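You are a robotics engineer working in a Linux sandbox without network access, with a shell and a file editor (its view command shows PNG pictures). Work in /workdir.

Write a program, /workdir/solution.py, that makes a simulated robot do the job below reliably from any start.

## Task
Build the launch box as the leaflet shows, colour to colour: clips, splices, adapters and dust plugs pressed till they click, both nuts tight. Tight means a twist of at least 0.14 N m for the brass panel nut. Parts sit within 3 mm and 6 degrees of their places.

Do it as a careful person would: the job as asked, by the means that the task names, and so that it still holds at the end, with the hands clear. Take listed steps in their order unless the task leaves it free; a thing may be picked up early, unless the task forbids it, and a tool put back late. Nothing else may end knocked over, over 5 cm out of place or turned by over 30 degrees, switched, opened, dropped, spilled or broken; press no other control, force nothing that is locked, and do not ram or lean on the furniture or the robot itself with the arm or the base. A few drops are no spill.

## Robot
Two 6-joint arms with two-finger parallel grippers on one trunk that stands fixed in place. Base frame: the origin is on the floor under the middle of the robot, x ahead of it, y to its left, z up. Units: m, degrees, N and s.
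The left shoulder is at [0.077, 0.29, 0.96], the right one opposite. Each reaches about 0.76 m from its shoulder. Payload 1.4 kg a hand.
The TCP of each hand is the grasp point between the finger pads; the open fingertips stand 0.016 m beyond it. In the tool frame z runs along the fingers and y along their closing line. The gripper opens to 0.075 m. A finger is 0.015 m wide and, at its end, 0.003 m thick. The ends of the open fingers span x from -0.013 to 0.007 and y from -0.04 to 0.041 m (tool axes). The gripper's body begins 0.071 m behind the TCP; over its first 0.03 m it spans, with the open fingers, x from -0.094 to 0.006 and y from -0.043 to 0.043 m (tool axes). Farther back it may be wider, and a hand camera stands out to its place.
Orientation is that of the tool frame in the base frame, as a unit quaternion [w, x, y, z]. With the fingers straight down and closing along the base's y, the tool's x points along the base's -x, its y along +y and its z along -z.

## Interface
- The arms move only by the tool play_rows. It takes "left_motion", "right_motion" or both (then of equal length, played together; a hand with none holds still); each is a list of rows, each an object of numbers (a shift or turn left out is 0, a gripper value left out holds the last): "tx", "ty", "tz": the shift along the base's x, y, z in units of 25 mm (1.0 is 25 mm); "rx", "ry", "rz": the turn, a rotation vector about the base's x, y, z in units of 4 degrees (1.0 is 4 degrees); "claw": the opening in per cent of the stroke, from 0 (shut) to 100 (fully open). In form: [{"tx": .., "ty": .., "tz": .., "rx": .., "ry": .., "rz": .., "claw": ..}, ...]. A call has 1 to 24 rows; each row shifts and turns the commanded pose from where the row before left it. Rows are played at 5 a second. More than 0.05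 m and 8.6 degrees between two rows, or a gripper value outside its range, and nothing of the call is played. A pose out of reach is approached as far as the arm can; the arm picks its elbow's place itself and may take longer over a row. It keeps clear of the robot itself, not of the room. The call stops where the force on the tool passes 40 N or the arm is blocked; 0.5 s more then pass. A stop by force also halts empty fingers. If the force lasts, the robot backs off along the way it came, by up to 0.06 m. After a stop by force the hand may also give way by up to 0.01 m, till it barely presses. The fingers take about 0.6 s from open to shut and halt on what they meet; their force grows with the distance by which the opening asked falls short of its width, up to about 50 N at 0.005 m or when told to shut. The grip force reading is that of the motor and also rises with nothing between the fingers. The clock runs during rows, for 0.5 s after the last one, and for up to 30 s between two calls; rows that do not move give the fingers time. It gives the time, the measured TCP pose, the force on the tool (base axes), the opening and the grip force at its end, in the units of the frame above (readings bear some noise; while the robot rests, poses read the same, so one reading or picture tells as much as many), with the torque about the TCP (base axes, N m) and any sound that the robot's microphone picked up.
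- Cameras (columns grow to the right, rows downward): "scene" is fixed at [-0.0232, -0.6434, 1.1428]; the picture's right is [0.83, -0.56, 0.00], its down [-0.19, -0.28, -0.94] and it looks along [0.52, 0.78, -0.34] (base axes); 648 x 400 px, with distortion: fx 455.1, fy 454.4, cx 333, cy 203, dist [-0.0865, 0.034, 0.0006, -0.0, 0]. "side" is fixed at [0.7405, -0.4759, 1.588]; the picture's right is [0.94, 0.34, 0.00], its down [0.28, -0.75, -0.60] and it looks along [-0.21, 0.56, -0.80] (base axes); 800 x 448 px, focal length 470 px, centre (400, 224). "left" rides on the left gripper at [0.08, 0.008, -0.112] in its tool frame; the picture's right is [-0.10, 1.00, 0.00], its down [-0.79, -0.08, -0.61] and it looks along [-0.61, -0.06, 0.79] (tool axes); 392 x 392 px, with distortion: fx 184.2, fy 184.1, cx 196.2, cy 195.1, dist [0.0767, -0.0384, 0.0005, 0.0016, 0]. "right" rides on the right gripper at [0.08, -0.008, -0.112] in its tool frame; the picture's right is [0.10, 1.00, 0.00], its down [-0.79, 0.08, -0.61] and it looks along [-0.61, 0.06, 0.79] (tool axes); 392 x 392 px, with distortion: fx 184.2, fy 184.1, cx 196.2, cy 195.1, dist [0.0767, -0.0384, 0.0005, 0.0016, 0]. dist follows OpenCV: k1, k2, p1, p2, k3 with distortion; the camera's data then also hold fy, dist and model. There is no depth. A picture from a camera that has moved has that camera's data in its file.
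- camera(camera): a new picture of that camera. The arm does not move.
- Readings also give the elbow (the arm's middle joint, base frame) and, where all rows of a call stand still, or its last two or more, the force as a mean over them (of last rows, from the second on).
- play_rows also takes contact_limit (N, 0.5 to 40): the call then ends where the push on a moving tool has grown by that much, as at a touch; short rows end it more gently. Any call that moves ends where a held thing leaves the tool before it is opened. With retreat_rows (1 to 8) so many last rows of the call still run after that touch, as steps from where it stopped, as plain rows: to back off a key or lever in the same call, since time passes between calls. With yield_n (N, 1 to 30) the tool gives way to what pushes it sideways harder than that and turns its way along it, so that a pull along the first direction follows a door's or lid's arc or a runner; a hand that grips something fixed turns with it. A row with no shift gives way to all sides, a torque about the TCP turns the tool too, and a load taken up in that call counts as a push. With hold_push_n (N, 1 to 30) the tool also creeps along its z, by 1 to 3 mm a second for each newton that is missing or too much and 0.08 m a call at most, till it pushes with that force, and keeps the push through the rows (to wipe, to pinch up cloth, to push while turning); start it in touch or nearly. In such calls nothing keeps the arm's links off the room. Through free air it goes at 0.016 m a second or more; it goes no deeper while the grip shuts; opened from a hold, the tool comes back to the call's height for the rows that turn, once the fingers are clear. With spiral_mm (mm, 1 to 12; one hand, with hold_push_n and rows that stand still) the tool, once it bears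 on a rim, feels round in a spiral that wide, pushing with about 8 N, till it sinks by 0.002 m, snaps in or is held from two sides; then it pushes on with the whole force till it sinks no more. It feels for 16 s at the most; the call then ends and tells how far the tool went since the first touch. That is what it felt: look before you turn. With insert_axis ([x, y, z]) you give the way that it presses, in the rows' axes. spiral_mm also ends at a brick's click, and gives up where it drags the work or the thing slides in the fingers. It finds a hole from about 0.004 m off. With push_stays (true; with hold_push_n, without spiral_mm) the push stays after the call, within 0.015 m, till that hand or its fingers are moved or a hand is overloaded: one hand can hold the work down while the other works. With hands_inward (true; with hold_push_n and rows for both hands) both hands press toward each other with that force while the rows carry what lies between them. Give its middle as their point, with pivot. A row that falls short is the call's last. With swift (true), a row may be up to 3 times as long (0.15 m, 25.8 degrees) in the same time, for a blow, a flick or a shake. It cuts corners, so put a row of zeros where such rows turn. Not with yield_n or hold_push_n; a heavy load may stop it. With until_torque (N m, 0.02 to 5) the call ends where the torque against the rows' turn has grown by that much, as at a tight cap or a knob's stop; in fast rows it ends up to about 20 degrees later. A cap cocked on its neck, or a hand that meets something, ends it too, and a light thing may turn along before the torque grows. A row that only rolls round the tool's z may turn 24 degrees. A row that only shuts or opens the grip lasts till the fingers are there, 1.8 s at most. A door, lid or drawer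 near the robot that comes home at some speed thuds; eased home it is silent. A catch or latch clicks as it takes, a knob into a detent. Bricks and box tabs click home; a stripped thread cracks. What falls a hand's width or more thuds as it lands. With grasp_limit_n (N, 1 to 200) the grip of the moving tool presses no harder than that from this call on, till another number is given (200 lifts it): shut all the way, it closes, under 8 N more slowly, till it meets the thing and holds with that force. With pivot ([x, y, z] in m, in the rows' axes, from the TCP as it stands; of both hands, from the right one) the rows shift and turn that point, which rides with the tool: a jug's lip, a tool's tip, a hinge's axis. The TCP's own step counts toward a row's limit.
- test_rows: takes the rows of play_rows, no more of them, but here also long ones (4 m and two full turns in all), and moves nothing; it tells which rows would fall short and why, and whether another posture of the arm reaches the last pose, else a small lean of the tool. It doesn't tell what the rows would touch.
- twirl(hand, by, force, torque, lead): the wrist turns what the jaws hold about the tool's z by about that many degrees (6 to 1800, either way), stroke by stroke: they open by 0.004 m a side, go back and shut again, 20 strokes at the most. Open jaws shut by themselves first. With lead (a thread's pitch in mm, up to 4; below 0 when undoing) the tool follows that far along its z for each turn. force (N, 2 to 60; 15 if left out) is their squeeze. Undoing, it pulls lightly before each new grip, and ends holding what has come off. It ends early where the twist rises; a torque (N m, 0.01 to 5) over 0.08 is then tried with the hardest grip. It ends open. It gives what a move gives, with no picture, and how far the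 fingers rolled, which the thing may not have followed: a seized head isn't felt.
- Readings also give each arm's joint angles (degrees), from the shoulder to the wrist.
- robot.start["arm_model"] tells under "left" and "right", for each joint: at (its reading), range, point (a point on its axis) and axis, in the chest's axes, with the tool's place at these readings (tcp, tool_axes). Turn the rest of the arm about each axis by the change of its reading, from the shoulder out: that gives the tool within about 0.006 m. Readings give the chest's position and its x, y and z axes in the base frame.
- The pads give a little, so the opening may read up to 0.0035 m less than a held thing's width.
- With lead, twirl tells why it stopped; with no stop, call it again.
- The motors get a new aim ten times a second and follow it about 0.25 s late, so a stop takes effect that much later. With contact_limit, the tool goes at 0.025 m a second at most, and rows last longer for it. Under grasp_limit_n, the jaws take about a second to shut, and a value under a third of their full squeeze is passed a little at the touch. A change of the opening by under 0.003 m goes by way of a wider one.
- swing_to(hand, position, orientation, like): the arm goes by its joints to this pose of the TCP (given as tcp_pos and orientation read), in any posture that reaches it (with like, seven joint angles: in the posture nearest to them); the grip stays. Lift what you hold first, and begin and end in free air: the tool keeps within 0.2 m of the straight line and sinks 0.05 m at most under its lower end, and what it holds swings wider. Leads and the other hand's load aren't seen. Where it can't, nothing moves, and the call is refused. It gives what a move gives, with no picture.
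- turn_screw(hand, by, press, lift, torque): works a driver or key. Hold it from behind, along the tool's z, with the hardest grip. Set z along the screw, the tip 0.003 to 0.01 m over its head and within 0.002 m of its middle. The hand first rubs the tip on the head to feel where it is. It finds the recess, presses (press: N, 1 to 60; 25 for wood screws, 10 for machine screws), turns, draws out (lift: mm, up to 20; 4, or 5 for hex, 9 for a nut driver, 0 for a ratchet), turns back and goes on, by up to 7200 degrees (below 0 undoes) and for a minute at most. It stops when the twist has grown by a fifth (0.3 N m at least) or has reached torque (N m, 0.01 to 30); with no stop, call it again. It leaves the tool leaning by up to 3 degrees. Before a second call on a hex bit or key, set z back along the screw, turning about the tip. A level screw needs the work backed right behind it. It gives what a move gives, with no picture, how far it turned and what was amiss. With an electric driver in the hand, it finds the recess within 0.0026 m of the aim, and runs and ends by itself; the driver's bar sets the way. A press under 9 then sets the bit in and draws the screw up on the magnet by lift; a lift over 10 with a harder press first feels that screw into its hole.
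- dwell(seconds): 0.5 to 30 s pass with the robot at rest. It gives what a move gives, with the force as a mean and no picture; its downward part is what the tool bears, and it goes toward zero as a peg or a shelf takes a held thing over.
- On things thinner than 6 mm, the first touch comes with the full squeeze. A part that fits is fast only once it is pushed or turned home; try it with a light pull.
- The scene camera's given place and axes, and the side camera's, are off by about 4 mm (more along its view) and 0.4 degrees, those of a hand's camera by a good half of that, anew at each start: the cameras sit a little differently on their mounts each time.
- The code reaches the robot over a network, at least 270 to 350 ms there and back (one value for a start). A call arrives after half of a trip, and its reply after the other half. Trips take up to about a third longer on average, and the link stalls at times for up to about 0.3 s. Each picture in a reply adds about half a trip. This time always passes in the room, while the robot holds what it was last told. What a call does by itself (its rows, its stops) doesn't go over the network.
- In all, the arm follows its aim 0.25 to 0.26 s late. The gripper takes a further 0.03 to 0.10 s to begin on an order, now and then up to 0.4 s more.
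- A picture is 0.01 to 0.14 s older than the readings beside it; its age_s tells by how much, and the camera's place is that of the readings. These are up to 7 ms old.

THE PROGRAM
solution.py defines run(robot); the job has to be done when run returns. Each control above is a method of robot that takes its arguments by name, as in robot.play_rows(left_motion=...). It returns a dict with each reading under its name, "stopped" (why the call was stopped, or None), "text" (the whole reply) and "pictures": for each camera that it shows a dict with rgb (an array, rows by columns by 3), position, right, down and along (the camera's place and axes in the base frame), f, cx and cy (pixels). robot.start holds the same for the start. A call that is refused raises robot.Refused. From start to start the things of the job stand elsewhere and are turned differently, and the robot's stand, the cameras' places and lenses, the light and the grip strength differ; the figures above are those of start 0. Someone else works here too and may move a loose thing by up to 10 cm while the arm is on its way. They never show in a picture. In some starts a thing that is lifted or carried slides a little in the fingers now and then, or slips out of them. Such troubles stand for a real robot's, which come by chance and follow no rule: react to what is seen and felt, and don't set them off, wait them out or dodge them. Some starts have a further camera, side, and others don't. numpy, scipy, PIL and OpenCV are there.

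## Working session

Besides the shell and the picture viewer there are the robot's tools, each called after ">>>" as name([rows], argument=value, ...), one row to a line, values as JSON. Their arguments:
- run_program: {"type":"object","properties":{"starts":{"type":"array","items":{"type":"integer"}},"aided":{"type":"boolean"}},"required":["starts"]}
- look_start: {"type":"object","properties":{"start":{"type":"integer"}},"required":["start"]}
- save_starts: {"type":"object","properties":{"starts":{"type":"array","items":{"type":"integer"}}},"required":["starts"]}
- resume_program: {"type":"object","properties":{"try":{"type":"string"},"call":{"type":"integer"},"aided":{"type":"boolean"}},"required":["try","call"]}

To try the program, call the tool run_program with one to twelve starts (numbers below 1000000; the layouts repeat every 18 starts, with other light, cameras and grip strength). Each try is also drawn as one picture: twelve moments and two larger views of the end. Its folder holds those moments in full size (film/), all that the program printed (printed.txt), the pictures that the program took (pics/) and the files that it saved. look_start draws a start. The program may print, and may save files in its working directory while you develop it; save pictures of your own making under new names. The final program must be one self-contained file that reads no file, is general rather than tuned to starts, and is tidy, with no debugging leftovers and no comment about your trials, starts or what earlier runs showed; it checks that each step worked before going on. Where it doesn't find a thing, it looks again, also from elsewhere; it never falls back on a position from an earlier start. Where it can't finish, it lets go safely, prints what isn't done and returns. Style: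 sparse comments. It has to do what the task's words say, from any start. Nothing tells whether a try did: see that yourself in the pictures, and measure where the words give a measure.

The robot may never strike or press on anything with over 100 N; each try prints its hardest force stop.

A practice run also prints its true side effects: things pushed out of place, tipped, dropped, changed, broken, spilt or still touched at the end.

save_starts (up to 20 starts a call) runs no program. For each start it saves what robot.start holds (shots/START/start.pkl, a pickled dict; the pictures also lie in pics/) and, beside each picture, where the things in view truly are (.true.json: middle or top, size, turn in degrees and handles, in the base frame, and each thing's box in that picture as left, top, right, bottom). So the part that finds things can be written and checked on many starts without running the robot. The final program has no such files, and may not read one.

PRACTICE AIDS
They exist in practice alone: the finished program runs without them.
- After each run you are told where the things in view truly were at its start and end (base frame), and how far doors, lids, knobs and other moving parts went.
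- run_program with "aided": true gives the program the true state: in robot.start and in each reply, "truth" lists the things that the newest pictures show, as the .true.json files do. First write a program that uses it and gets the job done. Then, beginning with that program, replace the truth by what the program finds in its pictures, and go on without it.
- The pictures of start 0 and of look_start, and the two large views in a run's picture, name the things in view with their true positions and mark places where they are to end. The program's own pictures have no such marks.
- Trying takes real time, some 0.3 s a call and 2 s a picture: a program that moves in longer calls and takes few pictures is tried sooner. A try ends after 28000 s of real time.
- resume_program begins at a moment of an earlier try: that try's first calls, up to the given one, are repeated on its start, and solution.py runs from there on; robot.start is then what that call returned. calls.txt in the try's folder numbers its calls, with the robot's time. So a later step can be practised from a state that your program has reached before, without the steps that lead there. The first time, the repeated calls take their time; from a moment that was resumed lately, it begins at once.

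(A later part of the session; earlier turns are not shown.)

```bash
cd /workdir; ls; cat mk.sh; wc -l src/*; cat tmp/w.py; cat tmp/dev.py
```

```text
__pycache__
mk.sh
old
pics
runs
shots
solution.py
src
start0
tmp
trace.txt
#!/bin/bash
# usage: mk.sh extra files...
cd /workdir; python3 - "$@" <<'P'
import sys,glob
fs=sorted(glob.glob('src/[a-h]_*.py'))+sys.argv[1:]
open('solution.py','w').write('\n\n\n'.join(open(f).read().strip('\n') for f in fs)+'\n')
P
python3 -m py_compile solution.py && wc -l solution.py
   190 src/a_geom.py
   468 src/b_vision.py
   392 src/c_arm.py
   446 src/d_world.py
   354 src/e_plan.py
   647 src/g_job.py
  2497 total
# ---- development run
import functools, builtins
TRACE = sys.stdout if 'fake' in os.getcwd() else open('trace.txt', 'w')
def print(*a): builtins.print(*a, file=TRACE, flush=True)
def brief(t):
    if t is None or t.local is None: return '-'
    return '%s/%s(%.0f,%.0f,%.1f y%.0f t%.0f)' % (t.kind, t.hue, *(t.centre[:2] * 1e3), t.lift * 1e3, deg(yaw_of(t.T)), deg(tilt_of(t.T)))
DEPTH = [0]
def traced(name):
    f = getattr(Job, name)
    @functools.wraps(f)
    def g(job, *a, **k):
        r = job.left.robot; t0 = time.process_time()
        args = ' '.join(x.name if isinstance(x, Step) else brief(x) if isinstance(x, Thing) else x.side if isinstance(x, Arm) else 'G(c%.1f p%.0f o%.0f)' % (x.cost, deg(np.arccos(-x.tool[2, 2])), x.opening * 1e3) if isinstance(x, Grasp) else '' for x in a)
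        print('%5.0f #%d %s%s %s' % (r.t, r.n, ' ' * DEPTH[0], name, args)); DEPTH[0] += 1
        if name in ('do', 'search', 'set_down', 'shift', 'inspect') and (len(NT) >= MAXT[0] or r.t > MAXT[1]): raise Enough()
        if name == 'do':
            r.tag = a[0].name; save(job, 'st_%d' % r.n)
        try: out = f(job, *a, **k)
        finally: DEPTH[0] -= 1
        if name == 'inspect': print('         ', ' ' * DEPTH[0], '->', out, brief(a[0]))
        if name == 'take': print('         ', ' ' * DEPTH[0], '-> width %.1f' % (a[0].width * 1e3), 'grip', untwist(inv(a[2].grip) @ a[1].local) / np.repeat([MM, rad(1)], 3))
        if name == 'survey': print('  case', brief(job.bench.case), 'panel', brief(job.bench.panel), '\n  ', ' '.join(brief(p) for p in job.bench.parts + job.bench.fixtures))
        return out
    setattr(Job, name, g)
for n in 'survey bring_case locate inspect take set_down shift clear fit tighten do slide_case'.split(): traced(n)
def register():
    if 'S' not in sys.modules or sys.modules['S'].Job is not Job:
        import types
        m = sys.modules['S'] = types.ModuleType('S'); m.__dict__.update(globals())
        for v in list(globals().values()):
            if isinstance(v, type) and v.__module__ == __name__: v.__module__ = 'S'
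def save(job, name):
    register(); r = job.left.robot
    for a in (job.left, job.right): a.robot = None
    try: pickle.dump(job, open(name + '.pkl', 'wb'))
    except Exception as e: print('save failed', e)
    for a in (job.left, job.right): a.robot = r
def touched(job, step, aim, mouth, touches, sunk):
    arm = job.left; D = inv(mouth) @ touches[-1] @ arm.load.local
    R = touches[-1][:3, :3].T; off = R @ (touches[-1] @ arm.load.local - mouth)[:3, 3] / MM; rd = touches[-1][:3, :3].T @ getattr(job.bench, step.frame).T[:3, :3].T @ unit((arm.tool[:3, 3] - arm.base) * [1, 1, 0])
    print('         touch %d aim' % len(touches), (R @ (aim - mouth)[:3, 3] / MM)[:2], 'at', off[:2], 'out', rd[:2], 'rot', deg(rotvec(D[:3, :3])), 'sunk %.1f' % (sunk / MM), 'F', arm.force, 'J6 %.0f' % deg(arm.q[5]))
Job.touched = touched
def stroked(job, nut, angle, reply): print('         stroke %.0f total %.0f Tz %.2f' % (deg(angle), deg(angle + nut.turned), reply['left_torque'][2]), 'F', np.array(reply['left_force']), (reply['stopped'] or '')[11:40])
Job.stroked = stroked
_follow = Job.follow
def follow(job, view, part):
    b = part.taken; now = job.in_hand(view, part); ok = _follow(job, view, part); m = pose(p=part.form.middle)
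    if not ok or part.taken is not b: print('         slid', ok, None if now is None or b is None else gap(b @ m, now @ m) / np.repeat([MM, rad(1)], 3), 'pic', view.index)
    return ok
Job.follow = follow
def run(robot):
    r = Spy(robot)
    if RESUME:
        register(); job = pickle.load(open('/workdir/runs/%s/%s.pkl' % RESUME, 'rb')); r.n = int(RESUME[1][3:]); r.t = robot.start.get('time', 0); MAXT[1] += r.t
        for a in (job.left, job.right): a.robot = r
    else: job = Job(r)
    JOB.append(job)
    try: (PLAN or Job.build)(job)
    except Enough: print('ENOUGH')
    except Exception: print(traceback.format_exc())
    finally:
        print('END t %.0f calls %d cpu %.0f pics %d' % (r.t, r.n, time.process_time(), len(LOG)))
        builtins.print('troubles', len(NT), 'last', r.tag)
        pickle.dump(LOG, open('log.pkl', 'wb'))
JOB = []
PLAN = RESUME = None
def overlay(job, view, k=2):
    img = cv2.resize(np.uint8(view.rgb), None, fx=k, fy=k, interpolation=cv2.INTER_CUBIC); b = job.bench
    def dots(uv, c):
        for u, v in (uv + .5) * k - .5: cv2.circle(img, (int(u * 16), int(v * 16)), 10, c, -1, cv2.LINE_AA, 4)
    for f in b.frames:
        try: dots(view.pixel(apply(f.T, visible_edges(view, b.model(f), inv(view.T) @ f.T)[0])), (0, 255, 0))
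        except Exception: pass
    for p in b.parts:
        if (p.centre - view.T[:3, 3]) @ view.T[:3, 2] > .03: dots(view.pixel(p.hull), (255, 255, 255) if p.on else (255, 0, 255))
    return img
_ti = Trouble.__init__
def ti(self, *a):
    _ti(self, *a)
    if JOB and VIEW and sys._getframe(1).f_code.co_name not in ('transfer',):
        if 'fingers' in a[0] or 'slipped' in a[0] or 'go in' in a[0]: JOB[0].active.look()
        NT.append(1); n = JOB[0].left.robot.n; cv2.imwrite('trouble_%d.png' % n, overlay(JOB[0], VIEW[0])[..., ::-1]); save(JOB[0], 'tr_%d' % n)
Trouble.__init__ = ti
VIEW = []; NT = []; MAXT = [14, 4500]
class Enough(Exception): pass
_look2 = Arm.look
def look2(a):
    v = _look2(a); VIEW[:] = [v]; LOG[-1]['tag'] = '%s %s' % (a.robot.tag, sys._getframe(1).f_code.co_name)
    if JOB: LOG[-1]['things'] = [(t.kind, t.hue, t.T.copy(), 'held' if t.held else t.on and t.on.kind) for t in JOB[0].bench.frames + JOB[0].bench.parts]
    return v
Arm.look = look2
_spot = Bench.spot
def spot(b, view, frame, *a, **k):
    out = _spot(b, view, frame, *a, **k)
    if hasattr(view, 'index'): LOG[view.index].setdefault('spot', []).append((frame.kind, out[0], out[1]))
    if out[1] < .68 and sys._getframe(1).f_code.co_name != 'calibrate' and sys._getframe(2).f_code.co_name != 'search': print('            weak %s %.2f pic %d' % (frame.kind, out[1], view.index))
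    return out
Bench.spot = spot
# ---- development wrapper
import pickle, time, os, sys, traceback
np.set_printoptions(precision=2, suppress=True, linewidth=200)
deg = np.degrees
LOG = []
def note(r):
    return [l for l in r['text'].split('\n') if l and not l.startswith(('time:', 'left_', 'right_', 'chest', 'left joints', 'right joints', 'stopped', 'stops so far'))]
class Spy:
    def __init__(s, robot): s.r = robot; s.start = robot.start; s.n = 0; s.truth = robot.start.get('truth'); s.tag = ''; s.Refused = robot.Refused; s.t = 0
    def __getattr__(s, name):
        if name.startswith('_'): raise AttributeError(name)
        def call(**kw):
            r = getattr(s.r, name)(**kw); s.n += 1
            if name == 'camera': s.pic = r['pictures'][kw['camera']]; s.truth = r.get('truth')
            else:
                s.t = r['time']
                F = max(norm(r['left_force']), norm(r['right_force']))
                if F > 32: print('  !', s.n, name, 'F', np.array(r['left_force']), np.array(r['right_force']))
                if note(r) or r['stopped'] and 'torque grew' not in r['stopped']: print('  !', s.n, name, r['stopped'], str(note(r))[:150])
            return r
        return call
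_look = Arm.look
def look(a):
    v = _look(a); r = a.robot
    if hasattr(r, 'pic'):
        v.index = len(LOG); LOG.append(dict(kind='cam', tag='%s %s' % (r.tag, sys._getframe(1).f_code.co_name), h=a.side, pic=r.pic, truth=r.truth, T=v.T, tool=v.tool, q=v.q, lash=v.lash, width=v.width, n=r.n, t=r.t))
    return v
Arm.look = look
```

```bash
cd /workdir; cat src/a_geom.py; cat src/d_world.py
```

```text
"""Builds the launch box: spools, hub clips, splices, panel, nuts, adapters, dust plugs.

The arms calibrate themselves on the case, bring it within upright reach and then fit each part
with an upright hand, aimed by what the hand camera sees of both the part and its seat.
"""
import contextlib
import itertools
import re
from collections import namedtuple

import cv2
import numpy as np
from scipy.spatial import ConvexHull
from scipy.spatial.transform import Rotation

rad = np.radians
norm = np.linalg.norm
MM = 1e-3
UP = np.array([0.0, 0.0, 1.0])
TABLE = 0.74
SIGN = {'left': -1, 'right': 1}


# ---------------------------------------------------------------- geometry

def rot_x(a):
    c, s = np.cos(a), np.sin(a)
    return np.array([[1, 0, 0], [0, c, -s], [0, s, c]])


def rot_y(a):
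    c, s = np.cos(a), np.sin(a)
    return np.array([[c, 0, s], [0, 1, 0], [-s, 0, c]])


def rot_z(a):
    c, s = np.cos(a), np.sin(a)
    return np.array([[c, -s, 0], [s, c, 0], [0, 0, 1]])


def rot(v):
    return cv2.Rodrigues(np.array(v, float))[0]


def rotvec(R):
    return Rotation.from_matrix(R).as_rotvec()


def unit(v):
    return v / (norm(v, axis=-1, keepdims=True) + 1e-12)


def wrap(a, period=2 * np.pi):
    return (a + period / 2) % period - period / 2


def pose(R=None, p=(0, 0, 0)):
    T = np.eye(4)
    T[:3, 3] = p
    if R is not None:
        T[:3, :3] = R
    return T


def flat(x, y, yaw, z=TABLE):
    return pose(rot_z(yaw), (x, y, z))


def inv(T):
    return pose(T[:3, :3].T, -T[:3, :3].T @ T[:3, 3])


def apply(T, X):
    return np.asarray(X) @ T[:3, :3].T + T[:3, 3]


def twist(v):
    return pose(rot(v[3:]), v[:3])


def untwist(T):
    return np.r_[T[:3, 3], rotvec(T[:3, :3])]


def shifted(T, d):
    return pose(T[:3, :3], T[:3, 3] + d)


def turned(T, v, about):
    """T turned by the rotation vector v about a point, both in T's parent frame."""
    return pose(rot(v) @ T[:3, :3], about + rot(v) @ (T[:3, 3] - about))


def yaw_of(T):
    return np.arctan2(T[1, 0], T[0, 0])


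def bearing(v):
    return np.arctan2(v[1], v[0])


def tilt_of(T):
    return np.arccos(np.clip(T[2, 2], -1, 1))


def aligning(a, b):
    """The least rotation vector that takes direction a to b."""
    c = np.cross(a, b)
    return unit(c) * np.arctan2(norm(c), np.dot(a, b))


def jacobian(f, x, step):
    y = f(x)
    return y, np.column_stack([(f(x + e * step) - y) / step for e in np.eye(len(x))])


# ---------------------------------------------------------------- kinematics

TOOL = np.array([0.044, 0.0, 0.1663])
UPPER, FORE, FORE_RISE, WRIST = 0.264, 0.245, 0.06, 0.0739
Q_LOW, Q_HIGH = rad([-110, -40, 19, -88, -88, -118]), rad([110, 118, 170, 88, 88, 118])


def shoulder(side):
    return np.array([0.06, -0.3 * SIGN[side], 0.96])


def chain(side, q):
    """Points on the joint axes, the axes, and the tool's pose."""
    A = rot_z(q[0])
    p0 = shoulder(side)
    p1 = p0 + 0.02 * A[:, 0]
    p2 = p1 + A @ rot_y(q[1]) @ [0, 0, UPPER]
    p3 = p2 + A @ rot_y(q[1] + q[2]) @ [-FORE_RISE, 0, FORE]
    L = A @ rot_y(q[1] + q[2] + q[3])
    p4 = p3 + WRIST * L[:, 2]
    R = L @ rot_x(q[4]) @ rot_z(q[5])
    axes = np.array([UP, A[:, 1], A[:, 1], A[:, 1], L[:, 0], R[:, 2]])
    return np.array([p0, p1, p2, p3, p4, p4]), axes, pose(R, p4 + R @ TOOL)


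def forward(side, q):
    return chain(side, q)[2]


def inverse(side, T):
    R = T[:3, :3]
    w = T[:3, 3] - R @ TOOL - shoulder(side)
    q1 = np.arctan2(w[1], w[0])
    M = rot_z(-q1) @ R
    q5 = -np.arcsin(np.clip(M[1, 2], -1, 1))
    pitch = np.arctan2(M[0, 2], M[2, 2]) % (2 * np.pi)
    q6 = yaw_of((rot_y(pitch) @ rot_x(q5)).T @ M)
    r = np.hypot(w[0], w[1]) - 0.02 - WRIST * np.sin(pitch)
    u = w[2] - WRIST * np.cos(pitch)
    fore = np.hypot(FORE, FORE_RISE)
    c = (r * r + u * u - UPPER ** 2 - fore ** 2) / (2 * UPPER * fore)
    if abs(c) > 1:
        return None
    bend = np.arccos(c)
    q2 = np.arctan2(r, u) - np.arctan2(fore * np.sin(bend), UPPER + fore * c)
    q3 = bend + np.arctan2(FORE_RISE, FORE)
    return np.array([q1, q2, q3, pitch - q2 - q3, q5, q6])


def slack(q):
    """Degrees to the nearest joint limit."""
    return -90.0 if q is None else np.degrees(min((q - Q_LOW).min(), (Q_HIGH - q).min()))


def tool_jacobian(side, q):
    points, axes, T = chain(side, q)
    return np.vstack([np.cross(axes, T[:3, 3] - points).T, axes.T])


def gravity(side, q):
    """Rough torque of the arm's weight on each joint."""
    p, axes, T = chain(side, q)
    centres = np.array([p[0], (p[1] + p[2]) / 2, (p[2] + p[3]) / 2, (p[3] + p[4]) / 2,
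                        p[4] + 0.03 * T[:3, 2], p[4] + 0.085 * T[:3, 2]])
    mass = np.array([0, 1.47, 0.98, 0.47, 0.4, 0.7])
    arm = np.cumsum((mass[:, None] * centres)[::-1], 0)[::-1] - np.cumsum(mass[::-1])[::-1, None] * p
    return 9.81 * (axes[:, 1] * arm[:, 0] - axes[:, 0] * arm[:, 1])


def downward(yaw, pitch=0.0):
    """Fingers down, camera behind them as seen along yaw; pitch swings the fingertips ahead."""
    return rot_z(yaw) @ rot_y(-pitch) @ np.diag([-1.0, 1.0, -1.0])


# ---------------------------------------------------------------- what stands where

FREE = np.eye(6)
CASE, PANEL = Model(case_solids()), Model(panel_solids())
SHUT_CASE = Model(case_solids(), raised(panel_solids(), LEDGE))
SEATED_PANEL = Model(panel_solids(), raised(case_solids(), -LEDGE))
FORM = dict(SHAPE, case=CASE, panel=PANEL)
KINDS = {RED: ['clip'], ORANGE: ['spool'], PURPLE: ['splice'], WARM: ['spool', 'nut', 'adapter', 'plug'],
         GREEN: ['adapter', 'plug'], TEAL: ['adapter', 'plug'], BLUE: ['adapter', 'plug']}
AREA = dict(spool=2500e-6, clip=500e-6, splice=300e-6, nut=470e-6, adapter=400e-6, plug=200e-6)
BRASS_SATURATION = 0.5
TRAY_FLOOR = 6 * MM
CELL = 0.005
CELLS = np.stack(np.meshgrid(np.arange(0.24, 0.88, CELL), np.arange(-0.52, 0.78, CELL), TABLE), -1)[:, :, 0]


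class Thing:
    """A part, the case, the panel or a fixture. Its pose is kept relative to the thing or arm that it is on."""

    def __init__(self, kind, hue=None, T=None, form=None):
        self.kind, self.hue, self.local, self.own_form = kind, hue, T, form
        self.on = self.taken = self.origin = None
        self.blobs, self.failed = [], []
        self.known = self.grounded = False
        self.turned = 0.0

    @property
    def form(self):
        return self.own_form or FORM[self.kind]

    @property
    def held(self):
        return isinstance(self.on, Arm)

    @property
    def T(self):
        return self.local if self.on is None else (self.on.tool if self.held else self.on.T) @ self.local

    @property
    def centre(self):
        return apply(self.T, self.form.middle)

    @property
    def hull(self):
        return apply(self.T, self.form.hull)

    @property
    def lift(self):
        return self.hull[:, 2].min() - TABLE

    @property
    def girth(self):
        return norm((self.hull - self.centre)[:, :2], axis=1).max()

    def spacing(self, X):
        """How far points are from the thing's footprint."""
        if self.kind in SHAPE:
            return norm(X[..., :2] - self.centre[:2], axis=-1) - self.girth
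        d = abs(apply(inv(self.T), X)[..., :2]) - self.form.size[:2] / 2
        return norm(np.maximum(d, 0), axis=-1) + np.minimum(d.max(-1), 0)

    def put(self, T):
        if isinstance(self.on, Thing):
            self.on.put(T @ inv(self.local))
        else:
            self.local = inv(self.on.tool) @ T if self.held else T

    def doubt(self, kind):
        """How unlike that kind the part's blobs are."""
        if self.known:
            return 0.0 if kind == self.kind else np.inf
        area = np.median([b.area(self.centre) for b in self.blobs])
        return 3 * abs(np.log(area / AREA[kind])) + off_colour(self.blobs, kind) + 1 / len(self.blobs)

    def sighted(self, blob, height):
        self.blobs = [b for b in self.blobs if b.whole] + [blob]
        centre = triangulate(self.blobs, height)
        self.local = pose(p=centre - self.form.middle)
        self.kind = min(KINDS[self.hue], key=self.doubt)
        self.local = pose(p=centre - self.form.middle)


def off_colour(blobs, kind):
    brass = np.percentile([b.saturation for b in blobs], 75) > BRASS_SATURATION
    return blobs[0].hue == WARM and kind != 'spool' and brass != (kind == 'nut')


def triangulate(blobs, height, weight=0.03):
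    across = [np.eye(3) - np.outer(b.ray, b.ray) for b in blobs]
    return np.linalg.solve(sum(across) + weight * np.outer(UP, UP),
                           sum(A @ b.eye for A, b in zip(across, blobs)) + weight * height * UP)


def rests(kind, leaning):
    """The orientations in which a part can come to rest, each with the turns to try and a handicap."""
    shape, full = SHAPE[kind], rad(np.arange(0, 360, 22.5))
    turns = full[:1] if shape.lathed else full[:8]
    if leaning:
        slants = [rot_y(rad(a)) @ rot_z(rad(b)) for a in (35, 130) for b in ([0] if shape.lathed else [0, 90])]
        return [(R, full, 1.5) for R in slants] + [(np.eye(3), turns, 1.4)]
    overturned = [(rot_x(np.pi), turns, 1.35)] if kind in ('nut', 'clip') else []
    return [(np.eye(3), turns, 1.0)] + [(R, full, 1.15) for R in shape.sides()] + overturned


def fixture(X):
    """A tray or the leaflet as a box round its outline X. Only the leaflet's near side lies on the table."""
    leaflet = X[:, 0].max() > 0.8

    def bulk(R):
        return (X @ R)[:, 0].mean() - (X @ R)[:, 0].min() if leaflet else np.ptp(X @ R, axis=0)[:2].prod()

    R = min((rot_z(a) for a in rad(range(-45, 45))), key=bulk)
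    low, high = (X @ R).min(0), (X @ R).max(0)
    dx, dy, _ = (high - low) / MM + 4
    solids = [box(0, 0, 0, 50, dx, dy)] if leaflet else [box(0, 0, 0, 6, dx, dy), box(0, 0, 0, 15, dx - 16, dy - 16)]
    return Thing('leaflet' if leaflet else 'tray', T=pose(R, R @ (low + high) / 2), form=Solids(solids))


def clearance(X, thing, cap):
    near = X[norm(X - thing.centre, axis=1) < thing.form.radius + cap]
    return min(cap, thing.form.distances(apply(inv(thing.T), near)).min()) if len(near) else cap


class Bench:
    """All that is known of the table top."""

    def __init__(self):
        self.case, self.panel = Thing('case'), Thing('panel')
        self.parts, self.fixtures, self.reserved, self.strays = [], [], [], []
        self.edges = None

    @property
    def frames(self):
        return [t for t in (self.case, self.panel) if t.local is not None]

    @property
    def things(self):
        return self.frames + self.parts + self.fixtures

    @property
    def loose(self):
        return [p for p in self.parts if p.on is None]

    @property
    def shut(self):
        return self.panel.on is self.case

    @contextlib.contextmanager
    def keeping_off(self, place):
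        """Nothing is set down on the place meanwhile."""
        self.reserved.append(place)
        try:
            yield place
        finally:
            self.reserved.remove(place)

    def model(self, frame):
        return frame.form if not self.shut else SHUT_CASE if frame is self.case else SEATED_PANEL

    def on_show(self):
        """The held part and those fitted parts that the panel does not cover."""
        return [p for p in self.parts if p.on and (not self.shut or p.kind in ('nut', 'adapter', 'plug'))]

    def first_hit(self, eye, rays):
        """How far each ray goes before it meets case or panel."""
        return np.min([np.full(len(rays), np.inf)] + [
            f.form.cast(apply(inv(f.T), eye), rays @ f.T[:3, :3])[0] for f in self.frames], axis=0)

    def open_to(self, eye, X, margin):
        return self.first_hit(eye, unit(X - eye)) > norm(X - eye, axis=1) - margin

    def in_plain_sight(self, eye, centre, radius):
        return self.open_to(eye, centre + radius * np.r_[[[0, 0, 0]], FREE[:2, :3], -FREE[:2, :3]], radius).all()

    # ------------------------------------------------------------ case and panel

    def marks(self, frame):
        if frame is self.panel:
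            return [(CLASS[k], c) for _, c, _, k in PANEL.paint]
        wound = {p.hue for p in self.parts if p.on is self.case and p.kind == 'spool'}
        return [(CLASS[k], np.array([x, y, 30 if CLASS[k] in wound else 9]) * MM) for k, (x, y) in HUBS.items()]

    def guesses(self, view, frame):
        """Poses of the frame that put its coloured marks on blobs."""
        marks, z = self.marks(frame), TABLE if frame.local is None else frame.T[2, 3]
        blobs = {hue: view.blobs(hue)[:6] for hue, _ in marks}
        out = []
        for (hue_a, a), (hue_b, b) in itertools.combinations(marks, 2):
            for A, B in itertools.product(blobs[hue_a], blobs[hue_b]):
                A, B = A.at_height(z + a[2]), B.at_height(z + b[2])
                if norm(b - a) > 0.07 and abs(norm((B - A)[:2]) / norm((b - a)[:2]) - 1) < 0.16:
                    R = rot_z(bearing(B - A) - bearing(b - a))
                    T = pose(R, (A + B) / 2 - R @ (a + b) / 2)
                    uv = np.int32(np.clip(view.pixel(apply(T, [c for _, c in marks])) + 0.5, 0, view.size - 1))
                    hits = np.mean(view.colours[uv[:, 1], uv[:, 0]] == [hue for hue, _ in marks])
                    if hits >= 0.5 or frame is self.case:
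                        out.append((hits, T))
        return [T for _, T in sorted(out, key=lambda o: -o[0])[:4]]

    def spot(self, view, frame, spread, least=130, search=True):
        """The frame's pose in the camera's frame, the share of its edges met, and the information on it."""
        model, camera = self.model(frame), inv(view.T)
        pieces = [apply(p.T, np.vstack(rings(s))) for p in self.on_show() for s in p.form.solids]
        if frame is self.case and not self.shut and self.panel.local is not None and self.panel.lift > 0.02:
            pieces.append(self.panel.hull)
        view.hidden = view.hand | view.covered(pieces, 3)
        fits = [(None, 0.0, None)]
        if frame.local is not None:
            fits.append(fit_edges(view, model, camera @ frame.T, (6, 4, 2.5, 2), spread, least))
        if search and fits[-1][1] < 0.75:
            for T, turn in itertools.product(self.guesses(view, frame), rad([0, -7, 7])):
                if fits[-1][1] < 0.75:
                    fits.append(fit_edges(view, model, camera @ T @ pose(rot_z(turn)), (9, 6, 4, 2.5, 2),
                                          np.maximum(spread, [0.02, 0.02, 0, 0, 0, 0.1]), max(least, 130)))
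        return max(fits, key=lambda f: f[1])

    def trace(self, view, frame, least=130, search=True):
        """Updates where the frame stands by its own edges; returns its pose as this view has it, or None."""
        M, score, _ = self.spot(view, frame, [5 * MM, 5 * MM, 1.5 * MM, rad(0.4), rad(0.4), rad(2)], least, search)
        if score < 0.58:
            return None
        T = view.T @ M
        frame.put(flat(T[0, 3], T[1, 3], yaw_of(T), TABLE if frame.local is None else frame.T[2, 3]))
        return T

    def track(self, view, frame, least=130, search=True):
        """Like trace. Once the case is shut, either frame tells where the other is, but for the play between them."""
        if not self.shut:
            return self.trace(view, frame, least, search)
        P = self.trace(view, self.panel, max(least, 130) if frame is self.case else least, False)
        if P is None:
            T = self.trace(view, self.case, max(least, 130), False)
            if T is not None:
                return T if frame is self.case else T @ self.panel.local
            P = self.trace(view, self.panel, least, search)
        if P is None or frame is self.panel:
            return P
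        T = P @ inv(self.panel.local)
        M, score, _ = fit_edges(view, SHUT_CASE, inv(view.T) @ T, (2.5, 2), [0.3 * MM] * 2 + [1e-6] * 3 + [0.003], 60)
        return view.T @ M if score > 0.5 and norm(gap(T, view.T @ M)[:3]) < 2 * MM else T

    def sight_stud(self, view, turn):
        """With the panel lying on the studs, corrects the case's place by the bright one that shows in a hole.

        The other hole cannot be seen into, so the case is also given a trial turn about this stud."""
        eye, P = view.T[:3, 3], view.tool @ self.panel.local
        xy = min(STUDS, key=lambda xy: norm(apply(P, np.array([*xy, 0]) * MM) - eye))
        hole, stud = apply(P, np.array([*xy, PLATE]) * MM), apply(self.case.T, np.array([*xy, STUD_TOP]) * MM)
        grid = np.mgrid[-6:6.1:0.25, -6:6.1:0.25, 0:1].reshape(3, -1).T * MM
        X, found = hole + grid[norm(grid, axis=1) < 2.8 * MM], hole
        if view.steepness(hole) < 0.8 or not view.shows(view.pixel(X)).all():
            return False
        if hole[2] > stud[2] - 1.5 * MM:
            light = view.sample(view.pixel(X)[None])[0].mean(1)
            X = X + (X - eye) * PLATE * MM / (eye - hole)[2]
            centres = X.mean(0) + grid[norm(grid, axis=1) < 5 * MM]
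            masks = np.clip((2.5 * MM - norm(X - centres[:, None], axis=2)) / MM + 0.5, 0, 1)
            match = unit(masks - masks.mean(1, keepdims=True)) @ unit(light - light.mean())
            if match.max() < 0.8 or np.ptp(light) < 40:
                return False
            found = centres[match.argmax()]
        self.case.put(shifted(turned(self.case.T, UP * turn, stud), (found - stud) * [1, 1, 0]))
        return True

    def calibrate(self, view):
        """Feeds the view's sightings of case and panel to the rig; tells whether one was taken."""
        rig, taken = view.arm.rig, False
        for frame in (self.case, self.panel):
            M, score, information = self.spot(view, frame, [0.02] * 3 + [0.08] * 3)
            if score < 0.62 or norm(M[:3, 3]) > 0.42:
                continue
            T = view.T @ M
            fits = frame.local is not None and rig.update(view, frame.kind, M, information)
            if not fits and (frame.local is None or score > 0.7 and norm(gap(frame.T, T)[:2]) > 0.015):
                rig.reset(frame.kind, T)
                fits = rig.update(view, frame.kind, M, information)
            if fits:
                frame.put(rig.place(frame.kind))
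                view.arm.locate(view)
                taken = True
        return taken

    # ------------------------------------------------------------ the table

    def table_colours(self, view, X):
        """The view's colours at points of the table's plane, masked where it does not show them."""
        uv, away = view.pixel(X), X - view.T[:3, 3]
        view.hidden = view.hand | view.covered([t.hull for t in self.frames], 3)
        shown = view.shows(uv) & (norm(away, axis=-1) < 0.45) & (away @ view.T[:3, 2] > 0.05)
        return np.ma.array(view.sample(uv).clip(0), mask=np.repeat(~shown[..., None], 3, -1))

    def edge(self, views, axis, start, end, span):
        """Where, going outward along an axis, the first long and sharp change of colour lies."""
        steps = np.arange(start, end, np.sign(end - start) * 2 * MM)
        X = steps[:, None, None] * FREE[axis, :3] + np.linspace(*span, 80)[:, None] * FREE[1 - axis, :3] + UP * TABLE
        rgb = np.ma.log(np.ma.concatenate([self.table_colours(view, X) for view in views], 1) + 10)
        change = abs(rgb[4:] - rgb[:-4]).max(2)
        return steps[4:][np.argmax(np.r_[(np.ma.median(change, 1).filled(1) > 0.11)[:-1], True])]

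    def chart(self, views):
        """Finds the table's extent and the white things on it: trays and the leaflet."""
        self.edges = [self.edge(views, 0, 0.42, 0.24, (-0.3, 0.52)), self.edge(views, 1, 0.44, 0.85, (0.37, 0.75)),
                      self.edge(views, 1, -0.25, -0.6, (0.37, 0.75)) + 0.035]
        seen, white = np.zeros((2,) + CELLS.shape[:2])
        for view in views:
            rgb = self.table_colours(view, CELLS)
            shown = ~rgb.mask[..., 0]
            light, saturation = rgb.data[shown].mean(1), hue_saturation(rgb.data[shown] / view.cast)[1]
            seen[shown] += 1
            white[shown] += (saturation < 0.25) & (light > 1.5 * np.percentile(np.r_[light[saturation < 0.2], 100], 35))
        self.fixtures = []
        white = cv2.morphologyEx(np.uint8((white > 0.5 * seen) & (self.from_edge(CELLS) > 0)), cv2.MORPH_CLOSE, np.ones((3, 3)))
        for contour in cv2.findContours(white, cv2.RETR_EXTERNAL, cv2.CHAIN_APPROX_NONE)[0]:
            if cv2.contourArea(contour) * CELL ** 2 > 0.002:
                self.fixtures.append(fixture(CELLS[contour[:, 0, 1], contour[:, 0, 0]]))

    def from_edge(self, X):
        near, left, right = self.edges
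        return np.min([X[..., 0] - near, left - X[..., 1], X[..., 1] - right], axis=0)

    # ------------------------------------------------------------ small parts

    def paint(self, view, hue, but=None):
        """Where this colour shows without there being a loose part."""
        pieces = [p.hull for p in self.on_show() if p.hue == hue and p is not but]
        for frame in self.frames:
            marks = frame.form.paint[:1] if self.shut and frame is self.case else frame.form.paint
            pieces += [apply(frame.T, np.vstack(rings(s))) for s in marks if CLASS[s[3]] == hue]
        return view.covered(pieces, 4)

    def height_for(self, blob):
        """The likely height of a blob's middle."""
        on_panel = self.shut and self.case.spacing(blob.at_height(TABLE + 0.06)) < 0
        return TABLE + (0.06 if on_panel else 0.01)

    def in_print(self, X):
        return any(t.kind == 'leaflet' and t.spacing(X) < -4 * MM for t in self.fixtures)

    def notice(self, view):
        """Adds the loose parts that the view shows and forgets those that it shows to be gone."""
        eye = view.T[:3, 3]
        for hue in HUES:
            loose, met = [p for p in self.loose if p.hue == hue], []
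            paint = self.paint(view, hue)
            for blob in view.blobs(hue, paint):
                part = min(loose, key=lambda p: blob.miss(p.centre) - p.form.radius, default=None)
                if part is None or blob.miss(part.centre) > part.form.radius + 7 * MM:
                    X = blob.at_height(self.height_for(blob))
                    plausible = (self.from_edge(X) > -0.015 and X[0] < 0.8 and norm(X - eye) < 0.42 and not self.in_print(X)
                                 and (90e-6 if blob.whole else 250e-6) < blob.area(X) < 5000e-6
                                 and (hue == PURPLE or blob.slenderness() < 3.5)
                                 and not any(k == hue and blob.miss(Y) < 0.012 for k, Y in self.strays))
                    if not plausible:
                        continue
                    part = Thing(KINDS[hue][0], hue)
                    loose.append(part)
                    self.parts.append(part)
                if part not in met and not part.known and (blob.whole or not part.blobs):
                    part.sighted(blob, self.height_for(blob))
                met.append(part)
            for part in loose:
                if self.in_print(part.centre) or part not in met and self.surely_gone(view, part, paint):
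                    self.parts.remove(part)

    def surely_gone(self, view, part, paint):
        eye, place = view.T[:3, 3], view.covered([part.hull], 2)
        screen = view.covered([t.hull for t in self.things if t.held], 3)
        return (norm(part.centre - eye) < 0.34 and view.shows(view.pixel(part.hull), 6).all() and place.any()
                and not (view.hand | screen | paint | (view.colours > 0))[place].any()
                and self.in_plain_sight(eye, part.centre, 6 * MM))

    def blob_of(self, view, part):
        centre, radius = part.centre, part.form.radius
        near = [b for b in view.blobs(part.hue, self.paint(view, part.hue, part)) if b.miss(centre) < radius + 7 * MM]
        return max(near, key=lambda b: b.angle * np.exp(-(b.miss(centre) / radius) ** 2), default=None)

    def patch(self, view, part, centre, radius):
        eye, screened = view.T[:3, 3], view.fingers.copy()
        if not self.in_plain_sight(eye, centre, radius):
            v, u = np.nonzero(view.covered([centre + radius * np.r_[np.eye(3), -np.eye(3)] * 1.8]))
            near = self.first_hit(eye, view.rays(np.c_[u, v]) @ view.T[:3, :3].T) < norm(centre - eye) - radius
            screened[v[near], u[near]] = True
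        others = [p.hull for p in self.loose if p.hue == part.hue and p is not part]
        others += [t.hull for t in self.fixtures if t.kind == 'leaflet' and part.hue == WARM]
        return Patch(view, part.hue, centre, radius, screened, self.paint(view, part.hue, part) | view.covered(others, 3))

    def identify(self, part, views):
        """Finds a part's kind and pose from two views; False if they show no such part."""
        blobs = [self.blob_of(view, part) for view in views]
        if None in blobs:
            return False
        X = triangulate(blobs, part.centre[2], 0.003)
        if max(b.miss(X) for b in blobs) > 5 * MM:
            return False
        big = np.mean([b.area(X) for b in blobs]) > 1000e-6
        kinds = KINDS[part.hue]
        if part.hue == WARM:
            kinds = ['spool'] if big else kinds[1:]
        patches = [self.patch(view, part, X, max(SHAPE[k].radius for k in kinds) + 3 * MM) for view in views]
        fits, propped = [], any(t is not part and t.spacing(X) < 0.012 for t in self.things)
        for leaning, kind in itertools.product((False, True), kinds):
            if leaning and (big or not propped or min(f[0] for f in fits) < 0.05):
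                break
            shape, freedom = SHAPE[kind], list(range(6)) if leaning else [0, 1, 2, 5]
            for R, turns, handicap in rests(kind, leaning):
                trials = [pose(rot_z(a) @ R, X - rot_z(a) @ R @ shape.middle) for a in turns]
                T = min(trials, key=lambda T: sum(np.sum(p.misfit(shape, T) ** 2) for p in patches))
                T, cost = fit_part(shape, patches, T, FREE[freedom], np.repeat([0.01, 0.5], 3)[freedom], 4 + 3 * leaning)
                fits.append((cost * handicap * (1 + off_colour(blobs, kind)), kind, T))
        cost, kind, T = min(fits, key=lambda f: f[0])
        if cost > 0.35:
            return False
        part.kind, part.local, part.known = kind, T, True
        self.ground(part)
        return True

    def ground(self, part):
        """Sets a part down on the table or on a tray unless something else may bear it."""
        under = [t for t in self.things if t is not part and t.spacing(part.centre) < 3 * MM]
        on_tray = any(t.kind == 'tray' and t.spacing(part.centre) < -6 * MM for t in under)
        floor = TRAY_FLOOR if on_tray else 0.0
        part.grounded = part.lift < floor + (2.5 * MM if under else 8 * MM if part.failed else np.inf)
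        if part.grounded:
            part.put(shifted(part.T, UP * (floor - part.lift)))

    def correct(self, view, part):
        """Refits a standing part; False if it is not there. A grazing view tells its height, not its turn."""
        steep, blob = view.steepness(part.centre), self.blob_of(view, part)
        rise, turns = np.interp(steep, [0.25, 0.6], [0.8, 0.3]), [UP] * int(steep > 0.36)
        return blob is not None and (self.refit(view, part, rise, turns, blob) or steep < 0.45 and blob.miss(part.centre) < 3 * MM)

    def refit(self, view, part, rise, turns, blob=None):
        """Corrects a part's pose across the line of sight; rise weighs height against place. False: no fit."""
        T, ray = part.T, unit(part.centre - view.T[:3, 3])
        side = unit(np.cross(UP, ray))
        ways = np.array([side, unit(np.cross(ray, side) * [1, 1, rise ** 2])])
        if blob and blob.whole and blob.miss(part.centre) > 4 * MM + 0.1 * part.form.radius:
            steps = np.linalg.solve(np.column_stack([*ways, -blob.ray]), blob.eye - part.centre)
            T = shifted(T, steps[:2] @ ways)
        turns = [a for a in turns if not part.form.lathed or abs(a @ T[:3, 2]) < 0.9]
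        freedom = [np.r_[w, 0, 0, 0] for w in ways] + [np.r_[0, 0, 0, a] for a in turns]
        patch = self.patch(view, part, apply(T, part.form.middle), part.form.radius + 4 * MM)
        T, cost = fit_part(part.form, [patch], T, freedom, [0.01] * 2 + [0.2] * len(turns))
        if cost < 0.3:
            part.put(T)
        return cost < 0.3
```

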